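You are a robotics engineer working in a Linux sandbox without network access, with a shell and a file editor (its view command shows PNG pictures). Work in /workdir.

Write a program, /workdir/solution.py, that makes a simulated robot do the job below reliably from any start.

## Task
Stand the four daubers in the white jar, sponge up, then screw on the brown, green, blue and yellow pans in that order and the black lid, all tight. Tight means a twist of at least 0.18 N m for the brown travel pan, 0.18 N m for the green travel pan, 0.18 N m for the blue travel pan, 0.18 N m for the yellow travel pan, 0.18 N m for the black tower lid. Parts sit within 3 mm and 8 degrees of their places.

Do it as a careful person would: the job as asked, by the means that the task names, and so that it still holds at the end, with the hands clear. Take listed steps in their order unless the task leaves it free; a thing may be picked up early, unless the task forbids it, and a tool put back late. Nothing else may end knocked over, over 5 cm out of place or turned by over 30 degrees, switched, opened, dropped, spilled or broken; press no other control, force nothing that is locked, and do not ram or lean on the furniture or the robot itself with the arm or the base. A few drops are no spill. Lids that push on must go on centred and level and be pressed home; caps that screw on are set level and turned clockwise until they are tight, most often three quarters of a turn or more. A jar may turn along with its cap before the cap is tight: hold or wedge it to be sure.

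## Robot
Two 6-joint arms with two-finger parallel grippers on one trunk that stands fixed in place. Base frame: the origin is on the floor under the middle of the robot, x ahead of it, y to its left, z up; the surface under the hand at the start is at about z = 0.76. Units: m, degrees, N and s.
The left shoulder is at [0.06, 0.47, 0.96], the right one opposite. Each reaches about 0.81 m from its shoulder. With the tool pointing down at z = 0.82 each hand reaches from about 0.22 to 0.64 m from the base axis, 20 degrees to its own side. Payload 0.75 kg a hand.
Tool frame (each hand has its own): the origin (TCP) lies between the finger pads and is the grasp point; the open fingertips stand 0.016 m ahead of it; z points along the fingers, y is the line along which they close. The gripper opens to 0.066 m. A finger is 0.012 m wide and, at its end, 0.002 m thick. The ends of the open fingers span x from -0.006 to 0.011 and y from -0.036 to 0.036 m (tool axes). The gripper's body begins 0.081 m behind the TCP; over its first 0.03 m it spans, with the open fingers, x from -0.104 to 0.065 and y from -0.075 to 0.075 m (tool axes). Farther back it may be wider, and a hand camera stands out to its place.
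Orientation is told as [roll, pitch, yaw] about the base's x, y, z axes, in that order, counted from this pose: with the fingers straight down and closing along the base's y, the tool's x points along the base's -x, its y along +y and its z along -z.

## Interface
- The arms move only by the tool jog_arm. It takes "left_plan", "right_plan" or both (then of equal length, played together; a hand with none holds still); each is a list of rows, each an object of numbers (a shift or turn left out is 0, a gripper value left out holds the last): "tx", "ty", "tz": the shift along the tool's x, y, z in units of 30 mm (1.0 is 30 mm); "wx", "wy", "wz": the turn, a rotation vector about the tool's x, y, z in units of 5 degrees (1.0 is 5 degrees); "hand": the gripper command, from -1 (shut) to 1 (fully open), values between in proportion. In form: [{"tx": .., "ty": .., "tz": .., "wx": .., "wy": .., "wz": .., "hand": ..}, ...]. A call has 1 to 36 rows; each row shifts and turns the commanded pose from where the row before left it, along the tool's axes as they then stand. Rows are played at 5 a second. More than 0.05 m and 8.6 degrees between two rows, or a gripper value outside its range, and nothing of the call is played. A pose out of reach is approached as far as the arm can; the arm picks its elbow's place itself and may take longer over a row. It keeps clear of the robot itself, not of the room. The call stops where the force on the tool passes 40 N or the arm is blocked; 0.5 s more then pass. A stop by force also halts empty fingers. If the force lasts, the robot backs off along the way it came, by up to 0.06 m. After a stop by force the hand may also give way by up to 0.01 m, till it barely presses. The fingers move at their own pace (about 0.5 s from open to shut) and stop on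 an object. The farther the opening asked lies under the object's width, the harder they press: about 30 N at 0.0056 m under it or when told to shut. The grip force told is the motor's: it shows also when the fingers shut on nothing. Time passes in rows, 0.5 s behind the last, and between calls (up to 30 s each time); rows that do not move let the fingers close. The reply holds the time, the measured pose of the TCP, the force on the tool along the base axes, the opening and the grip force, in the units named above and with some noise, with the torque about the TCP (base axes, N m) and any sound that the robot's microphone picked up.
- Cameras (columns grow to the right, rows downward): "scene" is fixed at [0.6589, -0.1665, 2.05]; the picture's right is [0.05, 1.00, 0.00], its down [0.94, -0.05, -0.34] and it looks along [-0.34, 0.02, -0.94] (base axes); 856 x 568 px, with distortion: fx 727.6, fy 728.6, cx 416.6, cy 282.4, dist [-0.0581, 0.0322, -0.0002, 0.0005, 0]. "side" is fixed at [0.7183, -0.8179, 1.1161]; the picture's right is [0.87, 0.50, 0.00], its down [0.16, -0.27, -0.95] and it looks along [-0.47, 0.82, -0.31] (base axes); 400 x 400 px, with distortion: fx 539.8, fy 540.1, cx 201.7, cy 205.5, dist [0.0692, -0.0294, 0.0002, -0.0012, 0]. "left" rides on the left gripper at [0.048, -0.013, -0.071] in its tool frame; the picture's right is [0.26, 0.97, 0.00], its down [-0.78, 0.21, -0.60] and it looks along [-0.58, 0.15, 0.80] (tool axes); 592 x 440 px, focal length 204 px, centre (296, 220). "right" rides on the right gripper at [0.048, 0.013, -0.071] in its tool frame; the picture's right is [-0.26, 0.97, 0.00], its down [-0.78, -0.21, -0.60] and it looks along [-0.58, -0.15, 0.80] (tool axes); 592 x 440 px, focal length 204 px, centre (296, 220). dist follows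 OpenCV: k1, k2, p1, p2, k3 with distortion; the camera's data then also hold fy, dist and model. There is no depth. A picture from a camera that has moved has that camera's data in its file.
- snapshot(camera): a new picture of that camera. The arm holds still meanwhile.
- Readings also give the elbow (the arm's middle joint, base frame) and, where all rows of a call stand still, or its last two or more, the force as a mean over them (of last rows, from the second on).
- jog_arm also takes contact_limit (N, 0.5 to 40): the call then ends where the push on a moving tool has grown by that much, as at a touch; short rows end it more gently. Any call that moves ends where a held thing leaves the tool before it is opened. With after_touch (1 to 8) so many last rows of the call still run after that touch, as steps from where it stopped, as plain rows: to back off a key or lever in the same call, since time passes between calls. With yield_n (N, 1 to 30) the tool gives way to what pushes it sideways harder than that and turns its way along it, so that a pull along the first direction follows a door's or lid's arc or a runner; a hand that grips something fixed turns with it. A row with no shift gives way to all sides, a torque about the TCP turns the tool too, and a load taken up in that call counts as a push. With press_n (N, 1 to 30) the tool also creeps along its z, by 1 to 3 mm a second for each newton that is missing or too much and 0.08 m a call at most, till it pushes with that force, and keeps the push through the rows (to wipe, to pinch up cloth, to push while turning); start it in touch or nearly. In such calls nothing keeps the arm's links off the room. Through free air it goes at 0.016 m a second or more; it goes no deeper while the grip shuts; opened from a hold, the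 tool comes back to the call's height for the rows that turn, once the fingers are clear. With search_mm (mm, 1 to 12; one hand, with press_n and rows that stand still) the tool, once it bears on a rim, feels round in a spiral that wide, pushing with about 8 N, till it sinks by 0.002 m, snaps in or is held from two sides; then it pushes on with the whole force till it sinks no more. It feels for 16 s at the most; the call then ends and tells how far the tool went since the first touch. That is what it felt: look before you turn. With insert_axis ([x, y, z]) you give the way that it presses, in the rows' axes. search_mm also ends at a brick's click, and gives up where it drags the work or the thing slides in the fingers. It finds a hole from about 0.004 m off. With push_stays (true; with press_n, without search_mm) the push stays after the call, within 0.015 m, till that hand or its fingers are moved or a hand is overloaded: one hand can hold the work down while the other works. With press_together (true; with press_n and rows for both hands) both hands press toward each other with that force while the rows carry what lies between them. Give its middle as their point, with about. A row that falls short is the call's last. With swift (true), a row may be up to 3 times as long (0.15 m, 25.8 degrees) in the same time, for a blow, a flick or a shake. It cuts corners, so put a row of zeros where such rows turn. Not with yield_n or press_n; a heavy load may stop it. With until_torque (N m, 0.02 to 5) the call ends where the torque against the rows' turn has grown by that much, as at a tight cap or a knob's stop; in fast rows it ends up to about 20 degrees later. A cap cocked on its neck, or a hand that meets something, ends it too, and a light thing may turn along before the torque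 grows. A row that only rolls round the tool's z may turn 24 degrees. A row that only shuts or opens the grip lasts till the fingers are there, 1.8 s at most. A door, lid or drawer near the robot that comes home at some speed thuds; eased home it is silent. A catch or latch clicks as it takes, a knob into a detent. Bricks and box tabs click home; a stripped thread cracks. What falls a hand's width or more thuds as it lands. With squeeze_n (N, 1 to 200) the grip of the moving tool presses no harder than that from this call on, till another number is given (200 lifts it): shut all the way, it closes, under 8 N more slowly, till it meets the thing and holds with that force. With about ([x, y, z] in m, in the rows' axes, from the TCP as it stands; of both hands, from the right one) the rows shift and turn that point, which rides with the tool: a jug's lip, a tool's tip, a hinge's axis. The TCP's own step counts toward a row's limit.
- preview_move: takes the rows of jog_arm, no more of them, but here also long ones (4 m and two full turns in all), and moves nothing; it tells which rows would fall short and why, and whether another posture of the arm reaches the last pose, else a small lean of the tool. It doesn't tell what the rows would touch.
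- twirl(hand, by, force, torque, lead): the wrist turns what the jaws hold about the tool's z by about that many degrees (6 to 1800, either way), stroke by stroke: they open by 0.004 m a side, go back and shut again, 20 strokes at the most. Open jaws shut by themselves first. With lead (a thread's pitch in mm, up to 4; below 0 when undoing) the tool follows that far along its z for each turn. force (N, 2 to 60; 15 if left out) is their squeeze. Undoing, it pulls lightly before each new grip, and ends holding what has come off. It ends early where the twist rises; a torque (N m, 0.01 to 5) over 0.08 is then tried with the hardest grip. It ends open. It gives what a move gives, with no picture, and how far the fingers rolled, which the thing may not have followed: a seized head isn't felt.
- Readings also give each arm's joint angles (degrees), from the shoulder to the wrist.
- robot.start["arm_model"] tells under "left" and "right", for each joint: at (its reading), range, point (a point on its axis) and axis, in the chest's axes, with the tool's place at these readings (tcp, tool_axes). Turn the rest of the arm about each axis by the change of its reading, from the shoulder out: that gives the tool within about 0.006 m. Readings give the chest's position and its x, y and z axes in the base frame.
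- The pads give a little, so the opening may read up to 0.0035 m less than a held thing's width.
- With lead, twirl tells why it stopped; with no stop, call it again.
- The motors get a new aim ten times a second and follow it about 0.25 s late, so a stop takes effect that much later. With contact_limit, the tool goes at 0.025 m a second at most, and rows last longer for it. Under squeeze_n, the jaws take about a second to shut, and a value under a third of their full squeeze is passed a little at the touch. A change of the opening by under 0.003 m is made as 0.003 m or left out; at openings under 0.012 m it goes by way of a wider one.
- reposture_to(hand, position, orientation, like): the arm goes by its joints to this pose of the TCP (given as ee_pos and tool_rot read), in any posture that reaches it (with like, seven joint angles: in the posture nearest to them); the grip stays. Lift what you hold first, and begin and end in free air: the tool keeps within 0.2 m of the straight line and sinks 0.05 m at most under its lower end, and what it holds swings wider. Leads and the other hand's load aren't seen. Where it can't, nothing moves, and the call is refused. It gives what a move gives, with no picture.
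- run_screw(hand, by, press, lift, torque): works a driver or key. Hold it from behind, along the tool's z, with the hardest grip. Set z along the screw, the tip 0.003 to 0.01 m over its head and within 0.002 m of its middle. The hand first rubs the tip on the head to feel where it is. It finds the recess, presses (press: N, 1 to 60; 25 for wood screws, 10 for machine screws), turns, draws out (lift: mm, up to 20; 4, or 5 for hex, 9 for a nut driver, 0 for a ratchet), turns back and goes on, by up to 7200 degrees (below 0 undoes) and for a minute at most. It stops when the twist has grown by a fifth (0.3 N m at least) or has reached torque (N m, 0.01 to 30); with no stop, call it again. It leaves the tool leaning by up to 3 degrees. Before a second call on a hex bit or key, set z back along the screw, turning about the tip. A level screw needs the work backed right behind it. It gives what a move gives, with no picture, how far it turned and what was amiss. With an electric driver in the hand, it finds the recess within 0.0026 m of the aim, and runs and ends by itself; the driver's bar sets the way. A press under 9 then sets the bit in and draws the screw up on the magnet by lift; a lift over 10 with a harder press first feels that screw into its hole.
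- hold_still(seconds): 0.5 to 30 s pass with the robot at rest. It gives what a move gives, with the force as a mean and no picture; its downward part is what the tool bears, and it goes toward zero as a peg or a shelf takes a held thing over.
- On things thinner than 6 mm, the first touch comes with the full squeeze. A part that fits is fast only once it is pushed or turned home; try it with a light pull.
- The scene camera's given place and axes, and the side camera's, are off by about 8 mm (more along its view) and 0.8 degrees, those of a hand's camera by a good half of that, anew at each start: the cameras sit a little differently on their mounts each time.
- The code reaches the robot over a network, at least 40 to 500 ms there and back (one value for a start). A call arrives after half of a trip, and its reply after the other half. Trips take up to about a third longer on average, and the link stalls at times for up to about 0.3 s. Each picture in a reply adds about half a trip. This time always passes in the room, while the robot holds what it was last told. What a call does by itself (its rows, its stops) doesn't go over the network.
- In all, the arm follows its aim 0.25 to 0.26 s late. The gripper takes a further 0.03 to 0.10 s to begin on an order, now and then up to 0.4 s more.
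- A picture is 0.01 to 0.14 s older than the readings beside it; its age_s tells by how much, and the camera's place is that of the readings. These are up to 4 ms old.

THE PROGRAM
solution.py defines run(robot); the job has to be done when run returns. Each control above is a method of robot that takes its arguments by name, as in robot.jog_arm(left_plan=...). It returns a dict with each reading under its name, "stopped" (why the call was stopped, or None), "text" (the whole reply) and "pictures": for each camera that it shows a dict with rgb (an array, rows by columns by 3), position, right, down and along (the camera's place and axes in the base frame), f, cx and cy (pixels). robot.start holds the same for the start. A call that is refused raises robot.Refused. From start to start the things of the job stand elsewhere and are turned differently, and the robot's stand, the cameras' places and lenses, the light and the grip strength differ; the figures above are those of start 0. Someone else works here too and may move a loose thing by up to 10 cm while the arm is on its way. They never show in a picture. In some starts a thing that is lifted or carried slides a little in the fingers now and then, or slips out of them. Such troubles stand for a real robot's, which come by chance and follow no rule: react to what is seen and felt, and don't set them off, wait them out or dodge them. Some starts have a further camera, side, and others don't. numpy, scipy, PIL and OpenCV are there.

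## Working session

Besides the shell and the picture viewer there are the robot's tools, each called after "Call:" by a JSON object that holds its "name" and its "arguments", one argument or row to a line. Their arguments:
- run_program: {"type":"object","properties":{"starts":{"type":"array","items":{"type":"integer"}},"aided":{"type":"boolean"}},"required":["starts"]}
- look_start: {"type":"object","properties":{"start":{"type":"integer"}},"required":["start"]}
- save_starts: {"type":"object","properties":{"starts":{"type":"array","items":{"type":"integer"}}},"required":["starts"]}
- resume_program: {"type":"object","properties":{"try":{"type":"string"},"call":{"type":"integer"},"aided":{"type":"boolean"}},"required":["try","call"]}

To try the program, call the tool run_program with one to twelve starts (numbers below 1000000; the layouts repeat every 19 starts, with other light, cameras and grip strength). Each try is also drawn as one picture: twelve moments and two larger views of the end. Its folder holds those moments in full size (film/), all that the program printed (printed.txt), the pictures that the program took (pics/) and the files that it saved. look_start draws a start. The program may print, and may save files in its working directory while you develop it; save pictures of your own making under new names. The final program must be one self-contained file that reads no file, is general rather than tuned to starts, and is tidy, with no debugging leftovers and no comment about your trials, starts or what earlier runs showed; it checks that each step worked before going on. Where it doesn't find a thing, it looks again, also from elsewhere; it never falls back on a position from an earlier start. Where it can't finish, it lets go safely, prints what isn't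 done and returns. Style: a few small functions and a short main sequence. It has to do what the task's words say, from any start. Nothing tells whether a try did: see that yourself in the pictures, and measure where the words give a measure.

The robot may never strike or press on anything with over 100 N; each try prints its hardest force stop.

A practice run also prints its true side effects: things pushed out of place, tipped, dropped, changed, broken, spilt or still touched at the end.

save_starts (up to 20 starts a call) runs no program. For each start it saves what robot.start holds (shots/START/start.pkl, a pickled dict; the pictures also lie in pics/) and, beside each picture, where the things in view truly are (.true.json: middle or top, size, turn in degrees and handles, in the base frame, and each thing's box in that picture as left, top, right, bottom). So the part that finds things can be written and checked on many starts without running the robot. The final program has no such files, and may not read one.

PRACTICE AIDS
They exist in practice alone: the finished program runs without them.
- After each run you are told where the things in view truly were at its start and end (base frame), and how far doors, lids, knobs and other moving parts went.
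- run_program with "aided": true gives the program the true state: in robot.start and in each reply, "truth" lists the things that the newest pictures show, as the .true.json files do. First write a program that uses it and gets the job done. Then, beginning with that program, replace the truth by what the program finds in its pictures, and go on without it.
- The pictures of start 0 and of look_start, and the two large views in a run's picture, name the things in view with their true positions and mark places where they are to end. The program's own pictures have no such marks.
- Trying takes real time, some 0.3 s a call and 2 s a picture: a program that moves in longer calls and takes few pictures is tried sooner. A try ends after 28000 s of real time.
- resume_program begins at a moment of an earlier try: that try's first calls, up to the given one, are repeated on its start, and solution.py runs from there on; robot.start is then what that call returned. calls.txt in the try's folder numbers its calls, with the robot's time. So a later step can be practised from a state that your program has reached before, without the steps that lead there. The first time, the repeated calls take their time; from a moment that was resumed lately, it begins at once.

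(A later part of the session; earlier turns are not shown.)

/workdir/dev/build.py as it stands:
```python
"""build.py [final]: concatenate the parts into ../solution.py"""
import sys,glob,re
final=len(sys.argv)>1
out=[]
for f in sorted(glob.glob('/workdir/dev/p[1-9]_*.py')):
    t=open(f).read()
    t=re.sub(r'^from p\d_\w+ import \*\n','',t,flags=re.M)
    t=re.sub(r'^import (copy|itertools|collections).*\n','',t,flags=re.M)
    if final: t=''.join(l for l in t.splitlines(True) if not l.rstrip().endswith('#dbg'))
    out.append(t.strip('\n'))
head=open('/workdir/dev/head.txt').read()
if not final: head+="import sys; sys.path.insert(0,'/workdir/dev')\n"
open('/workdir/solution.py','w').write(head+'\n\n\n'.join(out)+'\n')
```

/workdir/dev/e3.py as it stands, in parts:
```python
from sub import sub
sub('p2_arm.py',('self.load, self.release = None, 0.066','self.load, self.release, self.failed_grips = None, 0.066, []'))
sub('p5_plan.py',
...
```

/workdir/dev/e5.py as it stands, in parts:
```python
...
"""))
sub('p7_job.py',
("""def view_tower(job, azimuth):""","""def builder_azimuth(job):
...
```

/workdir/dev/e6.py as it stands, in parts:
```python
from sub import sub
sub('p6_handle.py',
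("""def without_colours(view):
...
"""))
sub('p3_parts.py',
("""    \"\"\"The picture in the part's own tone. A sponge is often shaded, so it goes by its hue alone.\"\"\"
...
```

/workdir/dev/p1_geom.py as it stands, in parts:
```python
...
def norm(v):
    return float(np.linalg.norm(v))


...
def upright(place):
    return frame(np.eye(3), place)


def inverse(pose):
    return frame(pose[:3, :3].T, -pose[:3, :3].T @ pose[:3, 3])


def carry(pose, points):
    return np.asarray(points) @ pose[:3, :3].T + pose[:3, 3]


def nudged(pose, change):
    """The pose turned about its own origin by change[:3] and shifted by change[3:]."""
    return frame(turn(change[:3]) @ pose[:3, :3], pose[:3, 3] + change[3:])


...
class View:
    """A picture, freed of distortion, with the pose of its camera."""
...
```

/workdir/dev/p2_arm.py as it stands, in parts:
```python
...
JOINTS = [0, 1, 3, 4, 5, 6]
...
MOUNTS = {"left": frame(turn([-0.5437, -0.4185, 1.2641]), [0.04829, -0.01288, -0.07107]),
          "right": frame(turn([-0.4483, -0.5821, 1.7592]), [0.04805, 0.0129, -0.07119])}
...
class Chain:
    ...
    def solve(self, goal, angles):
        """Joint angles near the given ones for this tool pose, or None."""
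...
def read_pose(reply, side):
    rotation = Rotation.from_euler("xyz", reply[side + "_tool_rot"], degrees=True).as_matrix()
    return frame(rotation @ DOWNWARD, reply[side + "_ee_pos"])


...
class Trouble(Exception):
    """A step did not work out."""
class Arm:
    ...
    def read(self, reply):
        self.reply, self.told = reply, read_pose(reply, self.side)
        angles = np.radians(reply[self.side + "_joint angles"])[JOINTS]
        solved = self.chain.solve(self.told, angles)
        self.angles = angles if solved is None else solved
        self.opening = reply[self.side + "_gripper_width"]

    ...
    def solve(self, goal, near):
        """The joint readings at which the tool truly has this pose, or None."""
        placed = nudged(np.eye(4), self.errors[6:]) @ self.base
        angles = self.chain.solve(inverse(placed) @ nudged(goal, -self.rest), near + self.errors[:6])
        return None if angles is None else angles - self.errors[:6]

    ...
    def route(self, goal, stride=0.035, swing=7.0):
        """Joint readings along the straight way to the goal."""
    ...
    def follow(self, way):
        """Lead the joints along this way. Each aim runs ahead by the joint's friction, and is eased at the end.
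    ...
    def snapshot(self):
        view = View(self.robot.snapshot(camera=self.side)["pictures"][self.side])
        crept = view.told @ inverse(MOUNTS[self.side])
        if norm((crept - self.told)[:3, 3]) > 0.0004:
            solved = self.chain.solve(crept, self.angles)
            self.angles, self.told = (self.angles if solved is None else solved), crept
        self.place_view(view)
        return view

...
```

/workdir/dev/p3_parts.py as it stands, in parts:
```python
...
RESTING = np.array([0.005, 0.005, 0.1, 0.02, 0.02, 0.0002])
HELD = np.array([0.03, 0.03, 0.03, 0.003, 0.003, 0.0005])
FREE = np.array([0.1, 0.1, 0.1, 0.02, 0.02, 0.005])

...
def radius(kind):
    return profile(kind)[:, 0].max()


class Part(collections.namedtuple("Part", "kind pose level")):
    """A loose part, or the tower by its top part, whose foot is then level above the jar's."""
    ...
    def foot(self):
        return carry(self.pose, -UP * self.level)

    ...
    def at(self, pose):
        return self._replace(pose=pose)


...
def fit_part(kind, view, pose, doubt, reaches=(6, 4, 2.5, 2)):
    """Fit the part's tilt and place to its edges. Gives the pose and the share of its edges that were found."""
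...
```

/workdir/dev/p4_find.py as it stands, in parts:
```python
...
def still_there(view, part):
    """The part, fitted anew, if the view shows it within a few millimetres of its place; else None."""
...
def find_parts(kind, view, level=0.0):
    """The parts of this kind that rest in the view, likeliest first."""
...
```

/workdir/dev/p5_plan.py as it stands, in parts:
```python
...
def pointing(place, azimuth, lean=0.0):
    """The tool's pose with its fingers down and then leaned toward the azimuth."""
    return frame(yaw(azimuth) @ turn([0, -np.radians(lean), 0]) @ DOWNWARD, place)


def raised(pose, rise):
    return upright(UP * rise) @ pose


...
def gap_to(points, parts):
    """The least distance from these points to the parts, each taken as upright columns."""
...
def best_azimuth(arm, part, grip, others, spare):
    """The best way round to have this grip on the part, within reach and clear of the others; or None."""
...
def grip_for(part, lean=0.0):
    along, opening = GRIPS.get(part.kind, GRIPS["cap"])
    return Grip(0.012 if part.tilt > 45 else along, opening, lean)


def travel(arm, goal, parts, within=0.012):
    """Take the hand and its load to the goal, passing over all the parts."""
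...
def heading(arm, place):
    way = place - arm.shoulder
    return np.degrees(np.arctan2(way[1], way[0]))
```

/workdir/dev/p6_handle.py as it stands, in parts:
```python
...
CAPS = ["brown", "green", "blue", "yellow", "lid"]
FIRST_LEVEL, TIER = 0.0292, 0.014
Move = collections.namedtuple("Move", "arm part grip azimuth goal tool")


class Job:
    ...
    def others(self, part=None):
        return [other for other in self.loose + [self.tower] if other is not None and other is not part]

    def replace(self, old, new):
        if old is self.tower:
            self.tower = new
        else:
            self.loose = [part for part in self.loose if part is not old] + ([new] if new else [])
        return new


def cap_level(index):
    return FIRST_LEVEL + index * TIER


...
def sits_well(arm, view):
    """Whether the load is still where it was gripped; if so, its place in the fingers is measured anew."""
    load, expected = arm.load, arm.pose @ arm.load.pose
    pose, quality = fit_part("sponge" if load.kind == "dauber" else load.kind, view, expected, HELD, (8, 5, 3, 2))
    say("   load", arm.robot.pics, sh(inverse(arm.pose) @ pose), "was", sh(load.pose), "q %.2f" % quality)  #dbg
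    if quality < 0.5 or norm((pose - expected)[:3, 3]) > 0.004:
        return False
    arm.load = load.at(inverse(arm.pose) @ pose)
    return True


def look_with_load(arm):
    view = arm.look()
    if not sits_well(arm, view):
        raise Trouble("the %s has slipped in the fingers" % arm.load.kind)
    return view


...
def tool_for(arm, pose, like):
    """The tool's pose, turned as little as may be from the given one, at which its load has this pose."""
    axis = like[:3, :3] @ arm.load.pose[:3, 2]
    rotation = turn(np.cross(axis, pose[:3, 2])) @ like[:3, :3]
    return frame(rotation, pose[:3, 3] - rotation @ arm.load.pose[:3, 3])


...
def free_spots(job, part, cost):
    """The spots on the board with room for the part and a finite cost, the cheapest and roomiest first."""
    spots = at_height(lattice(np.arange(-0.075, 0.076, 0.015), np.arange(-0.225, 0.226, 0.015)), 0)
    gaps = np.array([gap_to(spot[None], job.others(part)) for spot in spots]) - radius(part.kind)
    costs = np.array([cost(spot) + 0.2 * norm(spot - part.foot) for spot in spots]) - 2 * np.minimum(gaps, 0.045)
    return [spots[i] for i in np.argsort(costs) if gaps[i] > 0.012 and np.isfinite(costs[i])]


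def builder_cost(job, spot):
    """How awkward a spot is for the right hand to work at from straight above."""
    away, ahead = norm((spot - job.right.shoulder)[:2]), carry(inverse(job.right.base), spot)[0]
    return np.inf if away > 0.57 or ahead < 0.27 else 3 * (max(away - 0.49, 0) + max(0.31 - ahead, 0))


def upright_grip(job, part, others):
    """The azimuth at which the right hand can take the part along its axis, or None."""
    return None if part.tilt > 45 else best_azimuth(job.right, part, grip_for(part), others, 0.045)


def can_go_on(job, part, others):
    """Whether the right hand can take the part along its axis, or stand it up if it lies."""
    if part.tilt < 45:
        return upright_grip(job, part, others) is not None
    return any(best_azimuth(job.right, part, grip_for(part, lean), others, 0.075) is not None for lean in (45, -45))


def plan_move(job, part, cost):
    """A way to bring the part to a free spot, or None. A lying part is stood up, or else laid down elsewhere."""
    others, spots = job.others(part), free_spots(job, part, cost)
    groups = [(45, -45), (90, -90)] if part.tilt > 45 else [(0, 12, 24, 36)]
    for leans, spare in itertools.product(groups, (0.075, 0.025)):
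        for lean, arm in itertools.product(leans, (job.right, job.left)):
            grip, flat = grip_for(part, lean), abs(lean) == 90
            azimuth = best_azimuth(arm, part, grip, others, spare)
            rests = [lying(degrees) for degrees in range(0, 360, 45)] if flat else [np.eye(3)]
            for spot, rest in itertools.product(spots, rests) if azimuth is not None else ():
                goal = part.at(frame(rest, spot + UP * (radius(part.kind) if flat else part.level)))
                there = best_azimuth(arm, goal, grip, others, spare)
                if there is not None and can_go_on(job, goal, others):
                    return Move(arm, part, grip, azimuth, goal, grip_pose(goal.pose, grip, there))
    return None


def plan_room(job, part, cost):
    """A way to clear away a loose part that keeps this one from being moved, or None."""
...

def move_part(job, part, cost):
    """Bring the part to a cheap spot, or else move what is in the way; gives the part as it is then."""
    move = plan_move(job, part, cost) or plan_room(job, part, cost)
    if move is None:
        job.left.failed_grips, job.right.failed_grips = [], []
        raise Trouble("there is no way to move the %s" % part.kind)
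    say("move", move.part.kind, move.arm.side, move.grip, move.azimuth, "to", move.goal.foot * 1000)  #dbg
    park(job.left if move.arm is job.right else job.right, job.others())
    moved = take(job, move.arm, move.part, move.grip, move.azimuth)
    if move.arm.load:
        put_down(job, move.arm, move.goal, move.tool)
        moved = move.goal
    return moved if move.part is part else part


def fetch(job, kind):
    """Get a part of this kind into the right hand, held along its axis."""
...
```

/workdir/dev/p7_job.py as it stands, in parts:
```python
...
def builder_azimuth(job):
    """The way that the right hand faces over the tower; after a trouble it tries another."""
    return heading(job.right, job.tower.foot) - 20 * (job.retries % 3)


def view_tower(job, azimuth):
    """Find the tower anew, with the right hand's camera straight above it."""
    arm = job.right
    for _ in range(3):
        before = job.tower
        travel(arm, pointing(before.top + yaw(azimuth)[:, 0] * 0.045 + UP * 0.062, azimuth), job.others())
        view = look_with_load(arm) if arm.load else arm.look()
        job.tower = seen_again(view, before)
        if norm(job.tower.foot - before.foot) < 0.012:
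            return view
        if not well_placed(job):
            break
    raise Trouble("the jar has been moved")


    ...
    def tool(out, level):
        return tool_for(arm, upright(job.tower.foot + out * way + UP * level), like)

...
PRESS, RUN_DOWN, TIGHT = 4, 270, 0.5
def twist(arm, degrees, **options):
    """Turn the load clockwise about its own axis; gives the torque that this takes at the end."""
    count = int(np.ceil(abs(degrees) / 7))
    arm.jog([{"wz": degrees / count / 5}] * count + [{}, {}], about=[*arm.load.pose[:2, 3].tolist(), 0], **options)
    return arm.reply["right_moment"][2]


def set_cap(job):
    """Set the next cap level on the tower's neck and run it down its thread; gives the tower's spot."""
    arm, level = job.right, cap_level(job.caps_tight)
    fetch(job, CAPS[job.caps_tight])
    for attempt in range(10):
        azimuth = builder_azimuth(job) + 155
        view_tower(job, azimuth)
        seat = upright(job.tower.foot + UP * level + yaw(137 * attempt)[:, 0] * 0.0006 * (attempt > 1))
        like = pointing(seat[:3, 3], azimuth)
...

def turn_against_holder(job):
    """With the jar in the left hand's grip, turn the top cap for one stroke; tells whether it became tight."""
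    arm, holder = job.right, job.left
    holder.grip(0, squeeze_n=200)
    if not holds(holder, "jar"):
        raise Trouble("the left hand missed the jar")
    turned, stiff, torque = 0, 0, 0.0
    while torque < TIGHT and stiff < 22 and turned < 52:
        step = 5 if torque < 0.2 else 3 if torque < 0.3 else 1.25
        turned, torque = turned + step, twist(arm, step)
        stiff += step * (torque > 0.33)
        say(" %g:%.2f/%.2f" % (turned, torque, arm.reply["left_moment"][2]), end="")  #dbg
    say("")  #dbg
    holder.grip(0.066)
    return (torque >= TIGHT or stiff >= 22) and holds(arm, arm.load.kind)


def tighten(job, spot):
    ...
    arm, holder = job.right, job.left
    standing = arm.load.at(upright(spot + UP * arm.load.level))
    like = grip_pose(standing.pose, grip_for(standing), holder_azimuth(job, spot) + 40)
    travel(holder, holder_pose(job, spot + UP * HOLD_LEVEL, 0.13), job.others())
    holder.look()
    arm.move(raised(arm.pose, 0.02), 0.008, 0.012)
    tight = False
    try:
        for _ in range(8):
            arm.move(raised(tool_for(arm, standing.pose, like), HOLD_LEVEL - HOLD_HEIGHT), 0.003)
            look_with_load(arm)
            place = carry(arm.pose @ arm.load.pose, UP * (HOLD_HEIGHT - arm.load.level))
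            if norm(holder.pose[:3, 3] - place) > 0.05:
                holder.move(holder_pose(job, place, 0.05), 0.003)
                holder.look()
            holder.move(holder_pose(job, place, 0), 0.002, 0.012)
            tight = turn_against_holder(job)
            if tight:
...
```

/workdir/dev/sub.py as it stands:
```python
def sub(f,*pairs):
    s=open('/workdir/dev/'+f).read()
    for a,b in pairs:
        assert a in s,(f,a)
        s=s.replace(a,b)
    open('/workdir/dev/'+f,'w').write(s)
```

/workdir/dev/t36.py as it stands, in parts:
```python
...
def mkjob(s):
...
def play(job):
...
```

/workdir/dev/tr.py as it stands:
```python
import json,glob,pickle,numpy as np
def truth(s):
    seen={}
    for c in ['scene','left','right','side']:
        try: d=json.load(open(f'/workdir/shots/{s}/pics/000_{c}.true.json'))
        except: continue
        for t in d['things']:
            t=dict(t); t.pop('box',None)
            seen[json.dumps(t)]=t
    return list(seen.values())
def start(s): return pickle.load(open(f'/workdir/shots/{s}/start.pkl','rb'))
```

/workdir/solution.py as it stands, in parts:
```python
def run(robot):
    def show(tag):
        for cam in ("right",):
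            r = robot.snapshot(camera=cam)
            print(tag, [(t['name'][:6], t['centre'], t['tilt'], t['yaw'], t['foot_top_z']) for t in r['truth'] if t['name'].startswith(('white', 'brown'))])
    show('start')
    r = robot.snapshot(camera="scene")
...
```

```bash
cd /workdir/dev; cat > t45.py <<'EOF'
from p7_job import *; import pickle
D=[d for d in pickle.load(open('/tmp/held.pkl','rb')) if d[2] in CAPS and abs(d[4][0,2])<.1]
def one(kind,v,p): return fit_part(kind,v,p,HELD,(8,5,3,2))
def two(kind,v,p,gain=.1,z=.002):
    a=fit_part(kind,v,p,np.array([.005,.005,.005,.003,.003,z]),(8,5,3,2))
    b=fit_part(kind,v,a[0],np.array([.05,.05,.05,.003,.003,z]),(6,4,3,2))
    return b if b[1]>a[1]+gain else a
M={'one':one,'two':two,'two.05':lambda *a:two(*a,.05),'twoz1':lambda *a:two(*a,.05,.001)}
P={'none':[0,0,0,0,0,0],'x3':[0,0,0,.003,0,0],'x-3':[0,0,0,-.003,0,0],'z-3':[0,0,0,0,0,-.003],'ty5':[0,.09,0,0,0,-.002],'ty-5':[0,-.09,0,0,0,-.002],'tx5':[.09,0,0,0,0,-.002],'ty3':[0,.05,0,0,0,0]}
R={}
for run,n,kind,v,first,old,q0,(c,t) in D[::7]:
    v.rgb=v.rgb.astype(np.float32); ref=v.tool@old
    for pn,d in P.items():
        for mn,m in M.items():
            p,q=m(kind,v,v.tool@nudged(old,np.array(d)))
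            R.setdefault((kind=='lid',pn,mn),[]).append([norm((p-ref)[:2,3])*1e3,abs((p-ref)[2,3])*1e3,np.degrees(norm((p-ref)[:3,2])),q])
    v.rgb=None
np.set_printoptions(precision=2)
for k in sorted(R): E=np.array(R[k]); print(k,len(E),'med',np.median(E,0),'p90',np.percentile(E[:,:3],90,0),np.percentile(E[:,3],10).round(2))
EOF
time python t45.py
```

```text
(False, 'none', 'one') 71 med [0.05 0.04 0.1  0.98] p90 [0.13 0.19 0.3 ] 0.94
(False, 'none', 'two') 71 med [0.05 0.05 0.02 0.98] p90 [0.1  0.21 0.05] 0.93
(False, 'none', 'two.05') 71 med [0.05 0.05 0.02 0.98] p90 [0.1  0.21 0.05] 0.93
(False, 'none', 'twoz1') 71 med [0.05 0.04 0.02 0.98] p90 [0.09 0.22 0.05] 0.94
(False, 'tx5', 'one') 71 med [0.38 0.57 1.3  0.97] p90 [0.54 0.75 1.65] 0.9
(False, 'tx5', 'two') 71 med [1.1  0.15 4.94 0.93] p90 [1.3  0.4  4.97] 0.87
(False, 'tx5', 'two.05') 71 med [0.15 0.07 0.48 0.97] p90 [1.24 0.38 4.96] 0.92
(False, 'tx5', 'twoz1') 71 med [0.15 0.09 0.49 0.98] p90 [1.11 0.28 4.95] 0.92
(False, 'ty-5', 'one') 71 med [0.13 0.46 0.31 0.97] p90 [0.2  0.65 0.61] 0.88
(False, 'ty-5', 'two') 71 med [0.12 0.11 0.35 0.97] p90 [1.21 0.72 4.93] 0.92
(False, 'ty-5', 'two.05') 71 med [0.12 0.1  0.34 0.97] p90 [0.3  0.39 0.76] 0.93
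(False, 'ty-5', 'twoz1') 71 med [0.14 0.14 0.38 0.97] p90 [0.32 0.45 0.83] 0.92
(False, 'ty3', 'one') 71 med [0.09 0.06 0.32 0.98] p90 [0.16 0.16 0.47] 0.94
(False, 'ty3', 'two') 71 med [0.69 0.53 2.53 0.93] p90 [0.82 0.71 2.67] 0.87
(False, 'ty3', 'two.05') 71 med [0.12 0.13 0.26 0.98] p90 [0.8  0.69 2.6 ] 0.92
(False, 'ty3', 'twoz1') 71 med [0.12 0.15 0.25 0.97] p90 [0.79 0.66 2.55] 0.93
(False, 'ty5', 'one') 71 med [0.42 0.63 0.98 0.98] p90 [0.56 0.77 1.26] 0.93
(False, 'ty5', 'two') 71 med [0.09 0.09 0.26 0.98] p90 [0.16 0.21 0.48] 0.94
(False, 'ty5', 'two.05') 71 med [0.09 0.09 0.26 0.98] p90 [0.16 0.2  0.47] 0.95
(False, 'ty5', 'twoz1') 71 med [0.11 0.13 0.3  0.98] p90 [0.2  0.25 0.5 ] 0.94
(False, 'x-3', 'one') 71 med [0.06 0.05 0.12 0.98] p90 [0.14 0.21 0.33] 0.93
(False, 'x-3', 'two') 71 med [0.05 0.06 0.02 0.98] p90 [0.1  0.24 0.05] 0.93
(False, 'x-3', 'two.05') 71 med [0.05 0.06 0.02 0.98] p90 [0.1  0.24 0.05] 0.93
(False, 'x-3', 'twoz1') 71 med [0.05 0.06 0.02 0.98] p90 [0.1  0.21 0.05] 0.93
(False, 'x3', 'one') 71 med [0.06 0.06 0.12 0.98] p90 [0.62 0.97 1.88] 0.87
(False, 'x3', 'two') 71 med [0.05 0.06 0.02 0.98] p90 [0.1  0.22 0.05] 0.93
(False, 'x3', 'two.05') 71 med [0.05 0.05 0.02 0.98] p90 [0.1  0.22 0.05] 0.93
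(False, 'x3', 'twoz1') 71 med [0.05 0.06 0.02 0.98] p90 [0.1  0.21 0.05] 0.93
(False, 'z-3', 'one') 71 med [0.38 0.85 0.51 0.97] p90 [0.5  1.07 0.78] 0.9
(False, 'z-3', 'two') 71 med [0.05 0.07 0.02 0.98] p90 [0.09 0.18 0.04] 0.94
(False, 'z-3', 'two.05') 71 med [0.05 0.07 0.02 0.98] p90 [0.09 0.18 0.04] 0.94
(False, 'z-3', 'twoz1') 71 med [0.08 0.21 0.04 0.98] p90 [0.14 0.33 0.06] 0.94
(True, 'none', 'one') 14 med [0.05 0.05 0.27 0.88] p90 [0.12 0.13 0.7 ] 0.7
(True, 'none', 'two') 14 med [0.05 0.06 0.02 0.88] p90 [0.11 0.15 0.04] 0.72
(True, 'none', 'two.05') 14 med [0.05 0.06 0.02 0.88] p90 [0.17 0.16 0.8 ] 0.72
(True, 'none', 'twoz1') 14 med [0.05 0.06 0.02 0.88] p90 [0.18 0.14 0.92] 0.72
(True, 'tx5', 'one') 14 med [0.52 1.15 3.08 0.88] p90 [0.63 1.6  4.7 ] 0.67
(True, 'tx5', 'two') 14 med [0.36 0.41 5.07 0.89] p90 [0.61 1.26 5.11] 0.66
(True, 'tx5', 'two.05') 14 med [0.36 0.37 5.06 0.89] p90 [0.52 1.05 5.11] 0.68
(True, 'tx5', 'twoz1') 14 med [0.4  0.6  5.05 0.85] p90 [0.57 1.14 5.11] 0.67
(True, 'ty-5', 'one') 14 med [0.15 0.55 0.7  0.88] p90 [0.34 0.93 2.72] 0.65
(True, 'ty-5', 'two') 14 med [0.45 1.05 5.09 0.84] p90 [0.7  1.38 5.11] 0.7
(True, 'ty-5', 'two.05') 14 med [0.36 0.72 4.07 0.89] p90 [0.66 1.24 5.11] 0.7
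(True, 'ty-5', 'twoz1') 14 med [0.26 0.57 3.92 0.89] p90 [0.56 0.96 5.11] 0.69
(True, 'ty3', 'one') 14 med [0.15 0.19 1.06 0.88] p90 [0.21 0.32 1.58] 0.72
(True, 'ty3', 'two') 14 med [0.4  0.81 2.79 0.89] p90 [0.48 0.97 2.82] 0.71
(True, 'ty3', 'two.05') 14 med [0.37 0.81 2.79 0.89] p90 [0.48 0.97 2.82] 0.73
(True, 'ty3', 'twoz1') 14 med [0.33 0.76 2.77 0.89] p90 [0.46 0.91 2.81] 0.73
(True, 'ty5', 'one') 14 med [0.67 1.44 4.11 0.89] p90 [0.77 1.63 4.52] 0.65
(True, 'ty5', 'two') 14 med [0.69 1.52 5.08 0.89] p90 [0.87 1.81 5.1 ] 0.69
(True, 'ty5', 'two.05') 14 med [0.68 1.52 5.07 0.89] p90 [0.86 1.81 5.1 ] 0.74
(True, 'ty5', 'twoz1') 14 med [0.65 1.56 5.08 0.89] p90 [0.87 1.84 5.11] 0.69
(True, 'x-3', 'one') 14 med [0.06 0.07 0.35 0.88] p90 [0.14 0.19 0.51] 0.66
(True, 'x-3', 'two') 14 med [0.06 0.06 0.02 0.88] p90 [0.18 0.25 0.04] 0.72
(True, 'x-3', 'two.05') 14 med [0.06 0.06 0.02 0.88] p90 [0.18 0.25 0.04] 0.72
(True, 'x-3', 'twoz1') 14 med [0.06 0.06 0.02 0.88] p90 [0.18 0.24 1.66] 0.72
(True, 'x3', 'one') 14 med [0.06 0.03 0.24 0.89] p90 [0.1  0.12 0.54] 0.71
(True, 'x3', 'two') 14 med [0.05 0.05 0.02 0.88] p90 [0.17 0.26 0.05] 0.73
(True, 'x3', 'two.05') 14 med [0.05 0.05 0.02 0.88] p90 [0.18 0.26 1.35] 0.73
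(True, 'x3', 'twoz1') 14 med [0.05 0.05 0.02 0.88] p90 [0.18 0.13 0.8 ] 0.72
(True, 'z-3', 'one') 14 med [0.59 1.54 3.11 0.89] p90 [0.74 1.92 3.32] 0.68
(True, 'z-3', 'two') 14 med [0.05 0.07 0.02 0.88] p90 [0.14 0.28 0.06] 0.73
(True, 'z-3', 'two.05') 14 med [0.05 0.07 0.02 0.88] p90 [0.19 0.13 0.93] 0.73
(True, 'z-3', 'twoz1') 14 med [0.07 0.19 0.06 0.88] p90 [0.18 0.43 0.41] 0.73
real	0m56.463s
user	0m53.342s
sys	0m1.002s
```

```bash
cd /workdir/dev; cat > e7.py <<'EOF'
from sub import sub
sub('p3_parts.py',
("""HELD = np.array([0.03, 0.03, 0.03, 0.003, 0.003, 0.0005])
""","""SLID = np.array([0.005, 0.005, 0.005, 0.003, 0.003, 0.002])
HELD = np.array([0.03, 0.03, 0.03, 0.003, 0.003, 0.0007])
"""))
sub('p6_handle.py',
("""    pose, quality = fit_part("sponge" if load.kind == "dauber" else load.kind, view, expected, HELD, (8, 5, 3, 2))
""","""    if load.kind == "dauber":
        pose, quality = fit_part("sponge", view, expected, HELD, (8, 5, 3, 2))
    else:
        pose, quality = fit_part(load.kind, view, fit_part(load.kind, view, expected, SLID, (8, 5, 3))[0], HELD)
"""),
("if quality < 0.5 or norm((pose - expected)[:3, 3]) > 0.004:","if quality < (0.3 if load.kind == \"lid\" else 0.5) or norm((pose - expected)[:3, 3]) > 0.004:"))
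sub('p2_arm.py',
("""        view = View(self.robot.snapshot(camera=self.side)["pictures"][self.side])
        crept = view.told @ inverse(MOUNTS[self.side])
        if norm((crept - self.told)[:3, 3]) > 0.0004:
            solved = self.chain.solve(crept, self.angles)
            self.angles, self.told = (self.angles if solved is None else solved), crept
""","""        before = read_pose(self.reply, self.side)  #dbg
        self.read(self.robot.hold_still(seconds=0.5))
        if norm((read_pose(self.reply, self.side) - before)[:3, 3]) > 0.0005: say("   crept", (read_pose(self.reply, self.side) - before)[:3, 3] * 1000)  #dbg
        view = View(self.robot.snapshot(camera=self.side)["pictures"][self.side])
"""),
("""        self.reply, self.told = reply, read_pose(reply, self.side)
        angles = np.radians(reply[self.side + "_joint angles"])[JOINTS]
        solved = self.chain.solve(self.told, angles)
        self.angles = angles if solved is None else solved
""","""        angles = np.radians(reply[self.side + "_joint angles"])[JOINTS]
        solved = self.chain.solve(read_pose(reply, self.side), angles)
        self.reply, self.angles = reply, angles if solved is None else solved
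"""))
EOF
python e7.py; grep -n "\.told" p*.py; cat logrobot.py; cat > t46.py <<'EOF'
from t36 import *
job=mkjob(13)
P=lambda k,x,y,l=0.:Part(k,upright([x/1e3,y/1e3,l]),l)
job.tower=P('brown',-77,61,cap_level(0)); job.loose=[P('green',58,242),P('blue',111,-215),P('yellow',-77,-104),P('lid',97,33)]
g=job.loose[0]; others=job.others(g)
for spare in (.075,.025):
  for lean in (0,12,24,36):
    print(spare,lean,best_azimuth(job.left,g,grip_for(g,lean),others,spare))
spots=free_spots(job,g,lambda s:builder_cost(job,s))
for s in spots:
    goal=g.at(upright(s))
    r=[best_azimuth(job.left,goal,grip_for(g,lean),others,.025) for lean in (0,12,24,36)]
    if any(x is not None for x in r): print(s*1e3,r,can_go_on(job,goal,others))
print(len(spots),np.array(spots)[:,1].max(), job.left.shoulder, job.right.shoulder)
print(plan_move(job,g,lambda s:builder_cost(job,s)))
EOF
python t46.py; grep -E "^move|bad grip|calibrated" ../runs/035_start13/dbg.txt
```

```text
p1_geom.py:83:        self.told = frame(Rotation.from_matrix(axes).as_matrix(), picture["position"])
p1_geom.py:84:        self.pose = self.told
p1_geom.py:266:    view.pose = nudged(view.told, np.r_[0, 0, 0, 0, 0, -BOARD_TOP])
p1_geom.py:271:    view.pose = inverse(board) @ view.told
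import pickle,numpy as np
class Log:
    def __init__(s,robot):
        s.robot=robot; s.start=robot.start; s.Refused=robot.Refused; s.n=0; s.pics=0; s.truth=robot.start.get('truth')
        s.f=open('log.pkl','wb'); s.put('start',{},robot.start)
    def put(s,name,kw,r):
        pickle.dump((name,kw,r),s.f); s.f.flush()
    def note(s,**kw): s.put('note',kw,None)
    def __getattr__(s,name):
        def call(**kw):
            r=getattr(s.robot,name)(**kw); s.n+=1; s.put(name,kw,r)
            if name=='snapshot': s.pics+=1; s.truth=r.get('truth')
            for l in r.get('text','').split('\n'):
                if 'sound' in l or 'hear' in l: print('   SOUND',s.n,l)
            return r
        return call
def readlog(path):
    f=open(path+'/log.pkl','rb'); out=[]
    while True:
        try: out.append(pickle.load(f))
        except EOFError: return out
0.075 0 None
0.075 12 300
0.075 24 300
0.075 36 290
0.025 0 310
0.025 12 300
0.025 24 300
0.025 36 290
[15. 15.  0.] [None, None, None, 300] True
[15. 45.  0.] [None, None, None, 280] True
[ 0. 60.  0.] [None, None, 320, 260] True
[15. 60.  0.] [None, None, None, 280] False
[30. 30.  0.] [None, None, None, 310] True
[ 0. 75.  0.] [None, None, 340, 260] False
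[-75. 135.   0.] [300, 300, 300, 320] False
[-15.  90.   0.] [None, None, 250, 250] False
[30. 45.  0.] [None, None, None, 290] False
140 0.13499999999999965 [-0.4  0.6  0.2] [-0.4 -0.3  0.2]
Move(arm=<p2_arm.Arm object at 0x7fd9e6b5f4d0>, part=Part(kind='green', pose=array([[1. , 0. , 0. , 0.1],
       [0. , 1. , 0. , 0.2],
       [0. , 0. , 1. , 0. ],
       [0. , 0. , 0. , 1. ]]), level=0.0), grip=Grip(along=0.0095, opening=0.066, lean=24), azimuth=300, goal=Part(kind='green', pose=array([[1. , 0. , 0. , 0. ],
       [0. , 1. , 0. , 0.1],
       [0. , 0. , 1. , 0. ],
       [0. , 0. , 0. , 1. ]]), level=0.0), tool=array([[-0.7,  0.6,  0.3, -0. ],
       [ 0.6,  0.8, -0.3,  0.1],
       [-0.4,  0. , -0.9,  0. ],
       [ 0. ,  0. ,  0. ,  1. ]]))
calibrated left 3 3 [-1.4 -1.2  1. ] [-0.3  0.1 -0.2  2.2  0.7 -1.4 -0.   0.1  0.4] [24.2 -2.7  1.4]
calibrated right 3 3 [-1.9 -5.6 -5.1] [-0.2  0.1 -0.1  3.1 -1.2 -4.5  0.1  0.1  0. ] [ 17.8 -15.4   2.3]
move yellow right Grip(along=0.0095, opening=0.066, lean=12) 50 to [ -75. -105.    0.]
move jar left Grip(along=0.014, opening=0.066, lean=36) 290 to [-75.  60.   0.]
move dauber right Grip(along=0.0185, opening=0.026, lean=36) 40 to [ 15. -75.   0.]
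```

```bash
cd /workdir/dev; cat > e8.py <<'EOF'
from sub import sub
sub('p6_handle.py',
('''def can_go_on(job, part, others):
    """Whether the right hand can take the part along its axis, or stand it up if it lies."""
    if part.tilt < 45:
        return upright_grip(job, part, others) is not None
    return any(best_azimuth(job.right, part, grip_for(part, lean), others, 0.075) is not None for lean in (45, -45))


def plan_move(job, part, cost):
    """A way to bring the part to a free spot, or None. A lying part is stood up, or else laid down elsewhere."""
    others, spots = job.others(part), free_spots(job, part, cost)
    groups = [(45, -45), (90, -90)] if part.tilt > 45 else [(0, 12, 24, 36)]
    for leans, spare in itertools.product(groups, (0.075, 0.025)):
        for lean, arm in itertools.product(leans, (job.right, job.left)):
''','''def can_go_on(job, part, others, halfway):
    """Whether the right hand can take the part along its axis, stand it up if it lies, or fetch it from halfway."""
    if part.tilt < 45 and not halfway:
        return upright_grip(job, part, others) is not None
    leans = (45, -45) if part.tilt > 45 else LEANS
    return any(best_azimuth(job.right, part, grip_for(part, lean), others, 0.06) is not None for lean in leans)


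def plan_move(job, part, cost, halfway=False):
    """A way to bring the part to a free spot, or None. A lying part is stood up, or else laid down elsewhere."""
    others, spots = job.others(part), free_spots(job, part, cost)
    groups = [(45, -45), (90, -90)] if part.tilt > 45 else [LEANS]
    for leans, spare in itertools.product(groups, (0.075, 0.025)):
        for lean, arm in itertools.product(leans, (job.left,) if halfway else (job.right, job.left)):
'''),
("if there is not None and can_go_on(job, goal, others):","if there is not None and can_go_on(job, goal, others, halfway):"),
('''def move_part(job, part, cost):
    """Bring the part to a cheap spot, or else move what is in the way; gives the part as it is then."""
    move = plan_move(job, part, cost) or plan_room(job, part, cost)
''','''def plan_halfway(job, part):
    """A way for the left hand to bring the part nearer to the right one, or None."""
    def away(spot):
        return norm(spot - job.right.shoulder)

    return plan_move(job, part, lambda spot: away(spot) if away(spot) < away(part.foot) - 0.03 else np.inf, True)


def move_part(job, part, cost):
    """Bring the part to a cheap spot, or halfway, or else move what is in the way; gives the part as it is then."""
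    move = plan_move(job, part, cost) or plan_halfway(job, part) or plan_room(job, part, cost)
'''),
('''FIRST_LEVEL, TIER = 0.0292, 0.014
''','''FIRST_LEVEL, TIER = 0.0292, 0.014
LEANS = (0, 12, 24, 36)
'''))
EOF
python e8.py; cat > t47.py <<'EOF'
"""Monte Carlo of the planner: base errors and things moved"""
from t36 import *
a,b=map(int,sys.argv[1:3])
for seed in range(a,b):
    s=seed%19; rng=np.random.default_rng(seed); job=mkjob(s)
    for arm in (job.left,job.right): arm.base=upright(np.r_[rng.normal(0,.007,2),0])@arm.base
    for _ in range(2):
        p=(job.loose+[job.tower]*2)[rng.integers(len(job.loose)+2)]
        for _ in range(30):
            q=p.at(upright(yaw(rng.uniform(0,360))[:,0]*rng.uniform(.04,.1))@p.pose)
            if (abs(q.foot[:2])<BOARD_HALF-.0).all() and gap_to(q.foot[None],job.others(p))>radius(p.kind)+.012 and p.foot[2]>-.002: job.replace(p,q); break
    print(seed,s,end=''); play(job)
EOF
export OMP_NUM_THREADS=1 OPENBLAS_NUM_THREADS=1; (timeout 550 python t47.py 0 38 > /tmp/m1.txt 2>&1 & timeout 550 python t47.py 38 76 > /tmp/m2.txt 2>&1; wait); wc -l /tmp/m?.txt; grep -h -E "TROUBLE|Error" /tmp/m?.txt; grep -h "^[0-9]* 13 " /tmp/m?.txt; awk '{print $NF}' /tmp/m?.txt | sort -n | tail -5
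```

```text
   38 /tmp/m1.txt
   38 /tmp/m2.txt
   76 total
13 13 [jar l0 [-75 194] R0.62] [jar l36 [15 44] R0.55] [yel r12 [ -15 -105] R0.43] [jar r12 [-75  59] R0.50] [dau r24 [  60 -135] R0.48] [dau r12 [  60 -135] R0.48] [gre l36 [15 59] R0.56] [lid r24 [ 15 -45] R0.49] 9s
32 13 [jar l36 [-60  59] R0.51] [dau r36 [ 30 -75] R0.49] [gre l12 [-15 179] R0.63] [gre r36 [-60 -45] R0.43] 4s
51 13 [jar l12 [-75 164] R0.59] [jar l36 [30 29] R0.55] [bro r0 [-75 -75] R0.40] [jar r12 [-45  14] R0.48] [dau r36 [ 15 -45] R0.49] [gre l36 [30 44] R0.56] [lid r12 [ 45 -90] R0.49] 11s
70 13 [jar l0 [-75 194] R0.62] [jar l24 [ 0 44] R0.54] [bro r0 [-75 -75] R0.40] [jar r12 [-45  14] R0.49] [dau r36 [ 15 -75] R0.47] [gre l24 [15 59] R0.56] 9s
9s
9s
10s
11s
11s
```

```bash
cd /workdir/dev; python - <<'EOF'
from sub import sub
sub('p6_handle.py',("plan_move(job, part, cost) or plan_halfway(job, part) or plan_room(job, part, cost)","plan_move(job, part, cost) or plan_room(job, part, cost) or plan_halfway(job, part)"),
("Bring the part to a cheap spot, or halfway, or else move what is in the way;","Bring the part to a cheap spot, or move what is in the way, or bring it halfway;"),
("or move what is in the way, or bring it halfway; gives the part as it is then.","or move what is in the way, or bring it halfway; gives it as it is then."))
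EOF
export OMP_NUM_THREADS=1 OPENBLAS_NUM_THREADS=1; (timeout 550 python t47.py 0 114 > /tmp/m1.txt 2>&1 & timeout 550 python t47.py 114 228 > /tmp/m2.txt 2>&1; wait); wc -l /tmp/m?.txt; grep -h -E "TROUBLE|Error" /tmp/m?.txt; grep -h "^[0-9]* 13 " /tmp/m?.txt; awk '{print $NF}' /tmp/m?.txt | sort -n | tail -5
```

```text
  114 /tmp/m1.txt
  114 /tmp/m2.txt
  228 total
13 13 [yel r12 [ -15 -105] R0.43] [jar l24 [-75  59] R0.50] [dau r24 [  60 -135] R0.48] [dau r12 [  60 -135] R0.48] [gre l36 [15 59] R0.56] [lid r24 [ 15 -45] R0.49] 7s
32 13 [jar l36 [-60  59] R0.51] [dau r36 [ 30 -75] R0.49] [lid r12 [  0 -30] R0.49] [gre l36 [30 44] R0.56] 8s
51 13 [yel r12 [ -75 -105] R0.38] [jar l24 [-75  74] R0.51] [dau r36 [ 15 -60] R0.48] [gre l24 [-15  44] R0.53] [lid r12 [ 45 -90] R0.49] 5s
70 13 [yel r12 [ -75 -105] R0.38] [jar l24 [-75  59] R0.50] [dau r36 [ 15 -75] R0.47] [gre l24 [ 0 44] R0.54] 5s
89 13 [yel r12 [ -75 -105] R0.38] [jar l24 [-75  74] R0.51] [dau r36 [  0 -75] R0.46] [gre l24 [-15  44] R0.53] 4s
108 13 [yel r12 [ -75 -105] R0.38] [jar l24 [-75  59] R0.50] [dau r36 [ 15 -60] R0.48] [gre l36 [ 0 74] R0.56] [lid r24 [ 15 -45] R0.49] 5s
127 13 [yel r12 [ -75 -105] R0.39] [jar l24 [-75  59] R0.51] [dau r36 [ 15 -60] R0.49] [gre l24 [ 0 59] R0.55] [lid r24 [ 15 -60] R0.49] 7s
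146 13 [yel r24 [ -75 -105] R0.39] [jar r36 [-75  59] R0.51] [dau r36 [ 15 -75] R0.48] [gre l36 [15 44] R0.56] [lid r36 [  0 -45] R0.49] 5s
165 13 [yel r12 [ -75 -105] R0.39] [jar l24 [-75  59] R0.51] [dau r36 [ 15 -60] R0.49] [gre l24 [ 0 59] R0.56] [lid r24 [ 15 -60] R0.49] 6s
184 13 [yel r12 [ -75 -105] R0.39] [jar l36 [-75  59] R0.51] [dau r36 [ 15 -60] R0.49] [gre l36 [15 44] R0.55] [lid r24 [ 15 -60] R0.49] 6s
203 13 [yel r12 [ -75 -105] R0.37] [jar l24 [-75  74] R0.50] [dau r24 [ 30 -60] R0.49] [gre l24 [-15  44] R0.52] [lid r24 [  0 -15] R0.49] 6s
222 13 [yel r12 [ -75 -105] R0.39] [jar l36 [-75  59] R0.51] [dau r36 [ 15 -60] R0.49] [gre r36 [ 15 -60] R0.49] [lid r24 [ 15 -60] R0.49] 5s
7s
7s
7s
7s
8s
```

```bash
cd /workdir/dev; python - <<'EOF'
from sub import sub
t=open('p7_job.py').read()
a=t.index('def set_cap(job):'); b=t.index('def turn_against_holder')
new='''def press_on(job, azimuth, aside):
    """Set the held cap level on the tower's neck, a little aside if asked, and press it lightly."""
    arm = job.right
    seat = upright(job.tower.foot + UP * cap_level(job.caps_tight) + aside)
    like = pointing(seat[:3, 3], azimuth)
    for rise, within in ((0.017, 0.002), (0.009, 0.0012)):
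        arm.move(raised(tool_for(arm, seat, like), rise), within, 0.02)
        look_with_load(arm)
    arm.move(raised(tool_for(arm, seat, like), 0.008), 0.0008, 0.012)
    a = carry(arm.pose, arm.load.foot) - seat[:3, 3] + aside  #dbg
    arm.load = arm.load._replace(level=cap_level(job.caps_tight))
    arm.follow(arm.route(raised(tool_for(arm, seat, like), 0.001), 0.003))
    b = carry(arm.pose, arm.load.foot) - job.tower.foot  #dbg
    arm.jog([{}] * 8, press_n=PRESS, push_stays=True)
    say("   SEAT", arm.load.kind, a * 1000, b * 1000, (carry(arm.pose, arm.load.foot) - job.tower.foot) * 1000, "az %.0f" % heading(arm, job.tower.foot))  #dbg


def is_down(arm):
    """Whether the held cap is low enough to be round the neck rather than on top of it."""
    look_with_load(arm)
    say("   gap %.1f" % (1000 * carry(arm.pose, arm.load.foot)[2]), sh(arm.pose @ arm.load.pose))  #dbg
    return abs(carry(arm.pose, arm.load.foot)[2]) < 0.003


def came_along(job, azimuth):
    """Lift the cap and look where the tower stood; tells whether the tower hangs on the cap."""
    arm = job.right
    arm.move(raised(arm.pose, 0.02), 0.004, 0.012)
    travel(arm, viewpoint(job.tower, azimuth), job.loose)
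    view = look_with_load(arm)
    return not (find_parts(job.tower.kind, view, job.tower.level) or still_there(view, job.tower))


def set_cap(job):
    """Get the next cap onto the tower's thread and run it down; gives the tower's spot."""
    arm = job.right
    fetch(job, CAPS[job.caps_tight])
    for attempt in range(5):
        azimuth = builder_azimuth(job) + 155
        view_tower(job, azimuth)
        press_on(job, azimuth, yaw(137 * attempt)[:, 0] * 0.0006 * (attempt > 1))
        caught = is_down(arm)
        if caught:
            twist(arm, RUN_DOWN, press_n=PRESS, push_stays=True)
        if caught and is_down(arm) or came_along(job, azimuth):
            spot, job.tower = job.tower.foot, None
            return spot
        arm.load = arm.load._replace(level=0.0)
    raise Trouble("the %s does not go onto the neck" % arm.load.kind)


'''
open('p7_job.py','w').write(t[:a]+new+t[b:])
sub('p7_job.py',
('''def view_tower(job, azimuth):
    """Find the tower anew, with the right hand's camera straight above it."""
''','''def viewpoint(tower, azimuth):
    """The tool's pose at which its camera is straight above the tower."""
    return pointing(tower.top + yaw(azimuth)[:, 0] * 0.045 + UP * 0.062, azimuth)


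def view_tower(job, azimuth):
    """Find the tower anew with the right hand's camera."""
'''),
("travel(arm, pointing(before.top + yaw(azimuth)[:, 0] * 0.045 + UP * 0.062, azimuth), job.others())","travel(arm, viewpoint(before, azimuth), job.others())"),
("        for _ in range(8):\n            arm.move(raised(tool_for(arm, standing.pose","        for _ in range(13):\n            arm.move(raised(tool_for(arm, standing.pose"))
EOF
python build.py; rm /tmp/held.pkl; df -h /workdir | tail -1; du -sh /workdir/runs
```

```text
/dev/vda        252G  6.1G   76G   8% /
4.3G	/workdir/runs
```

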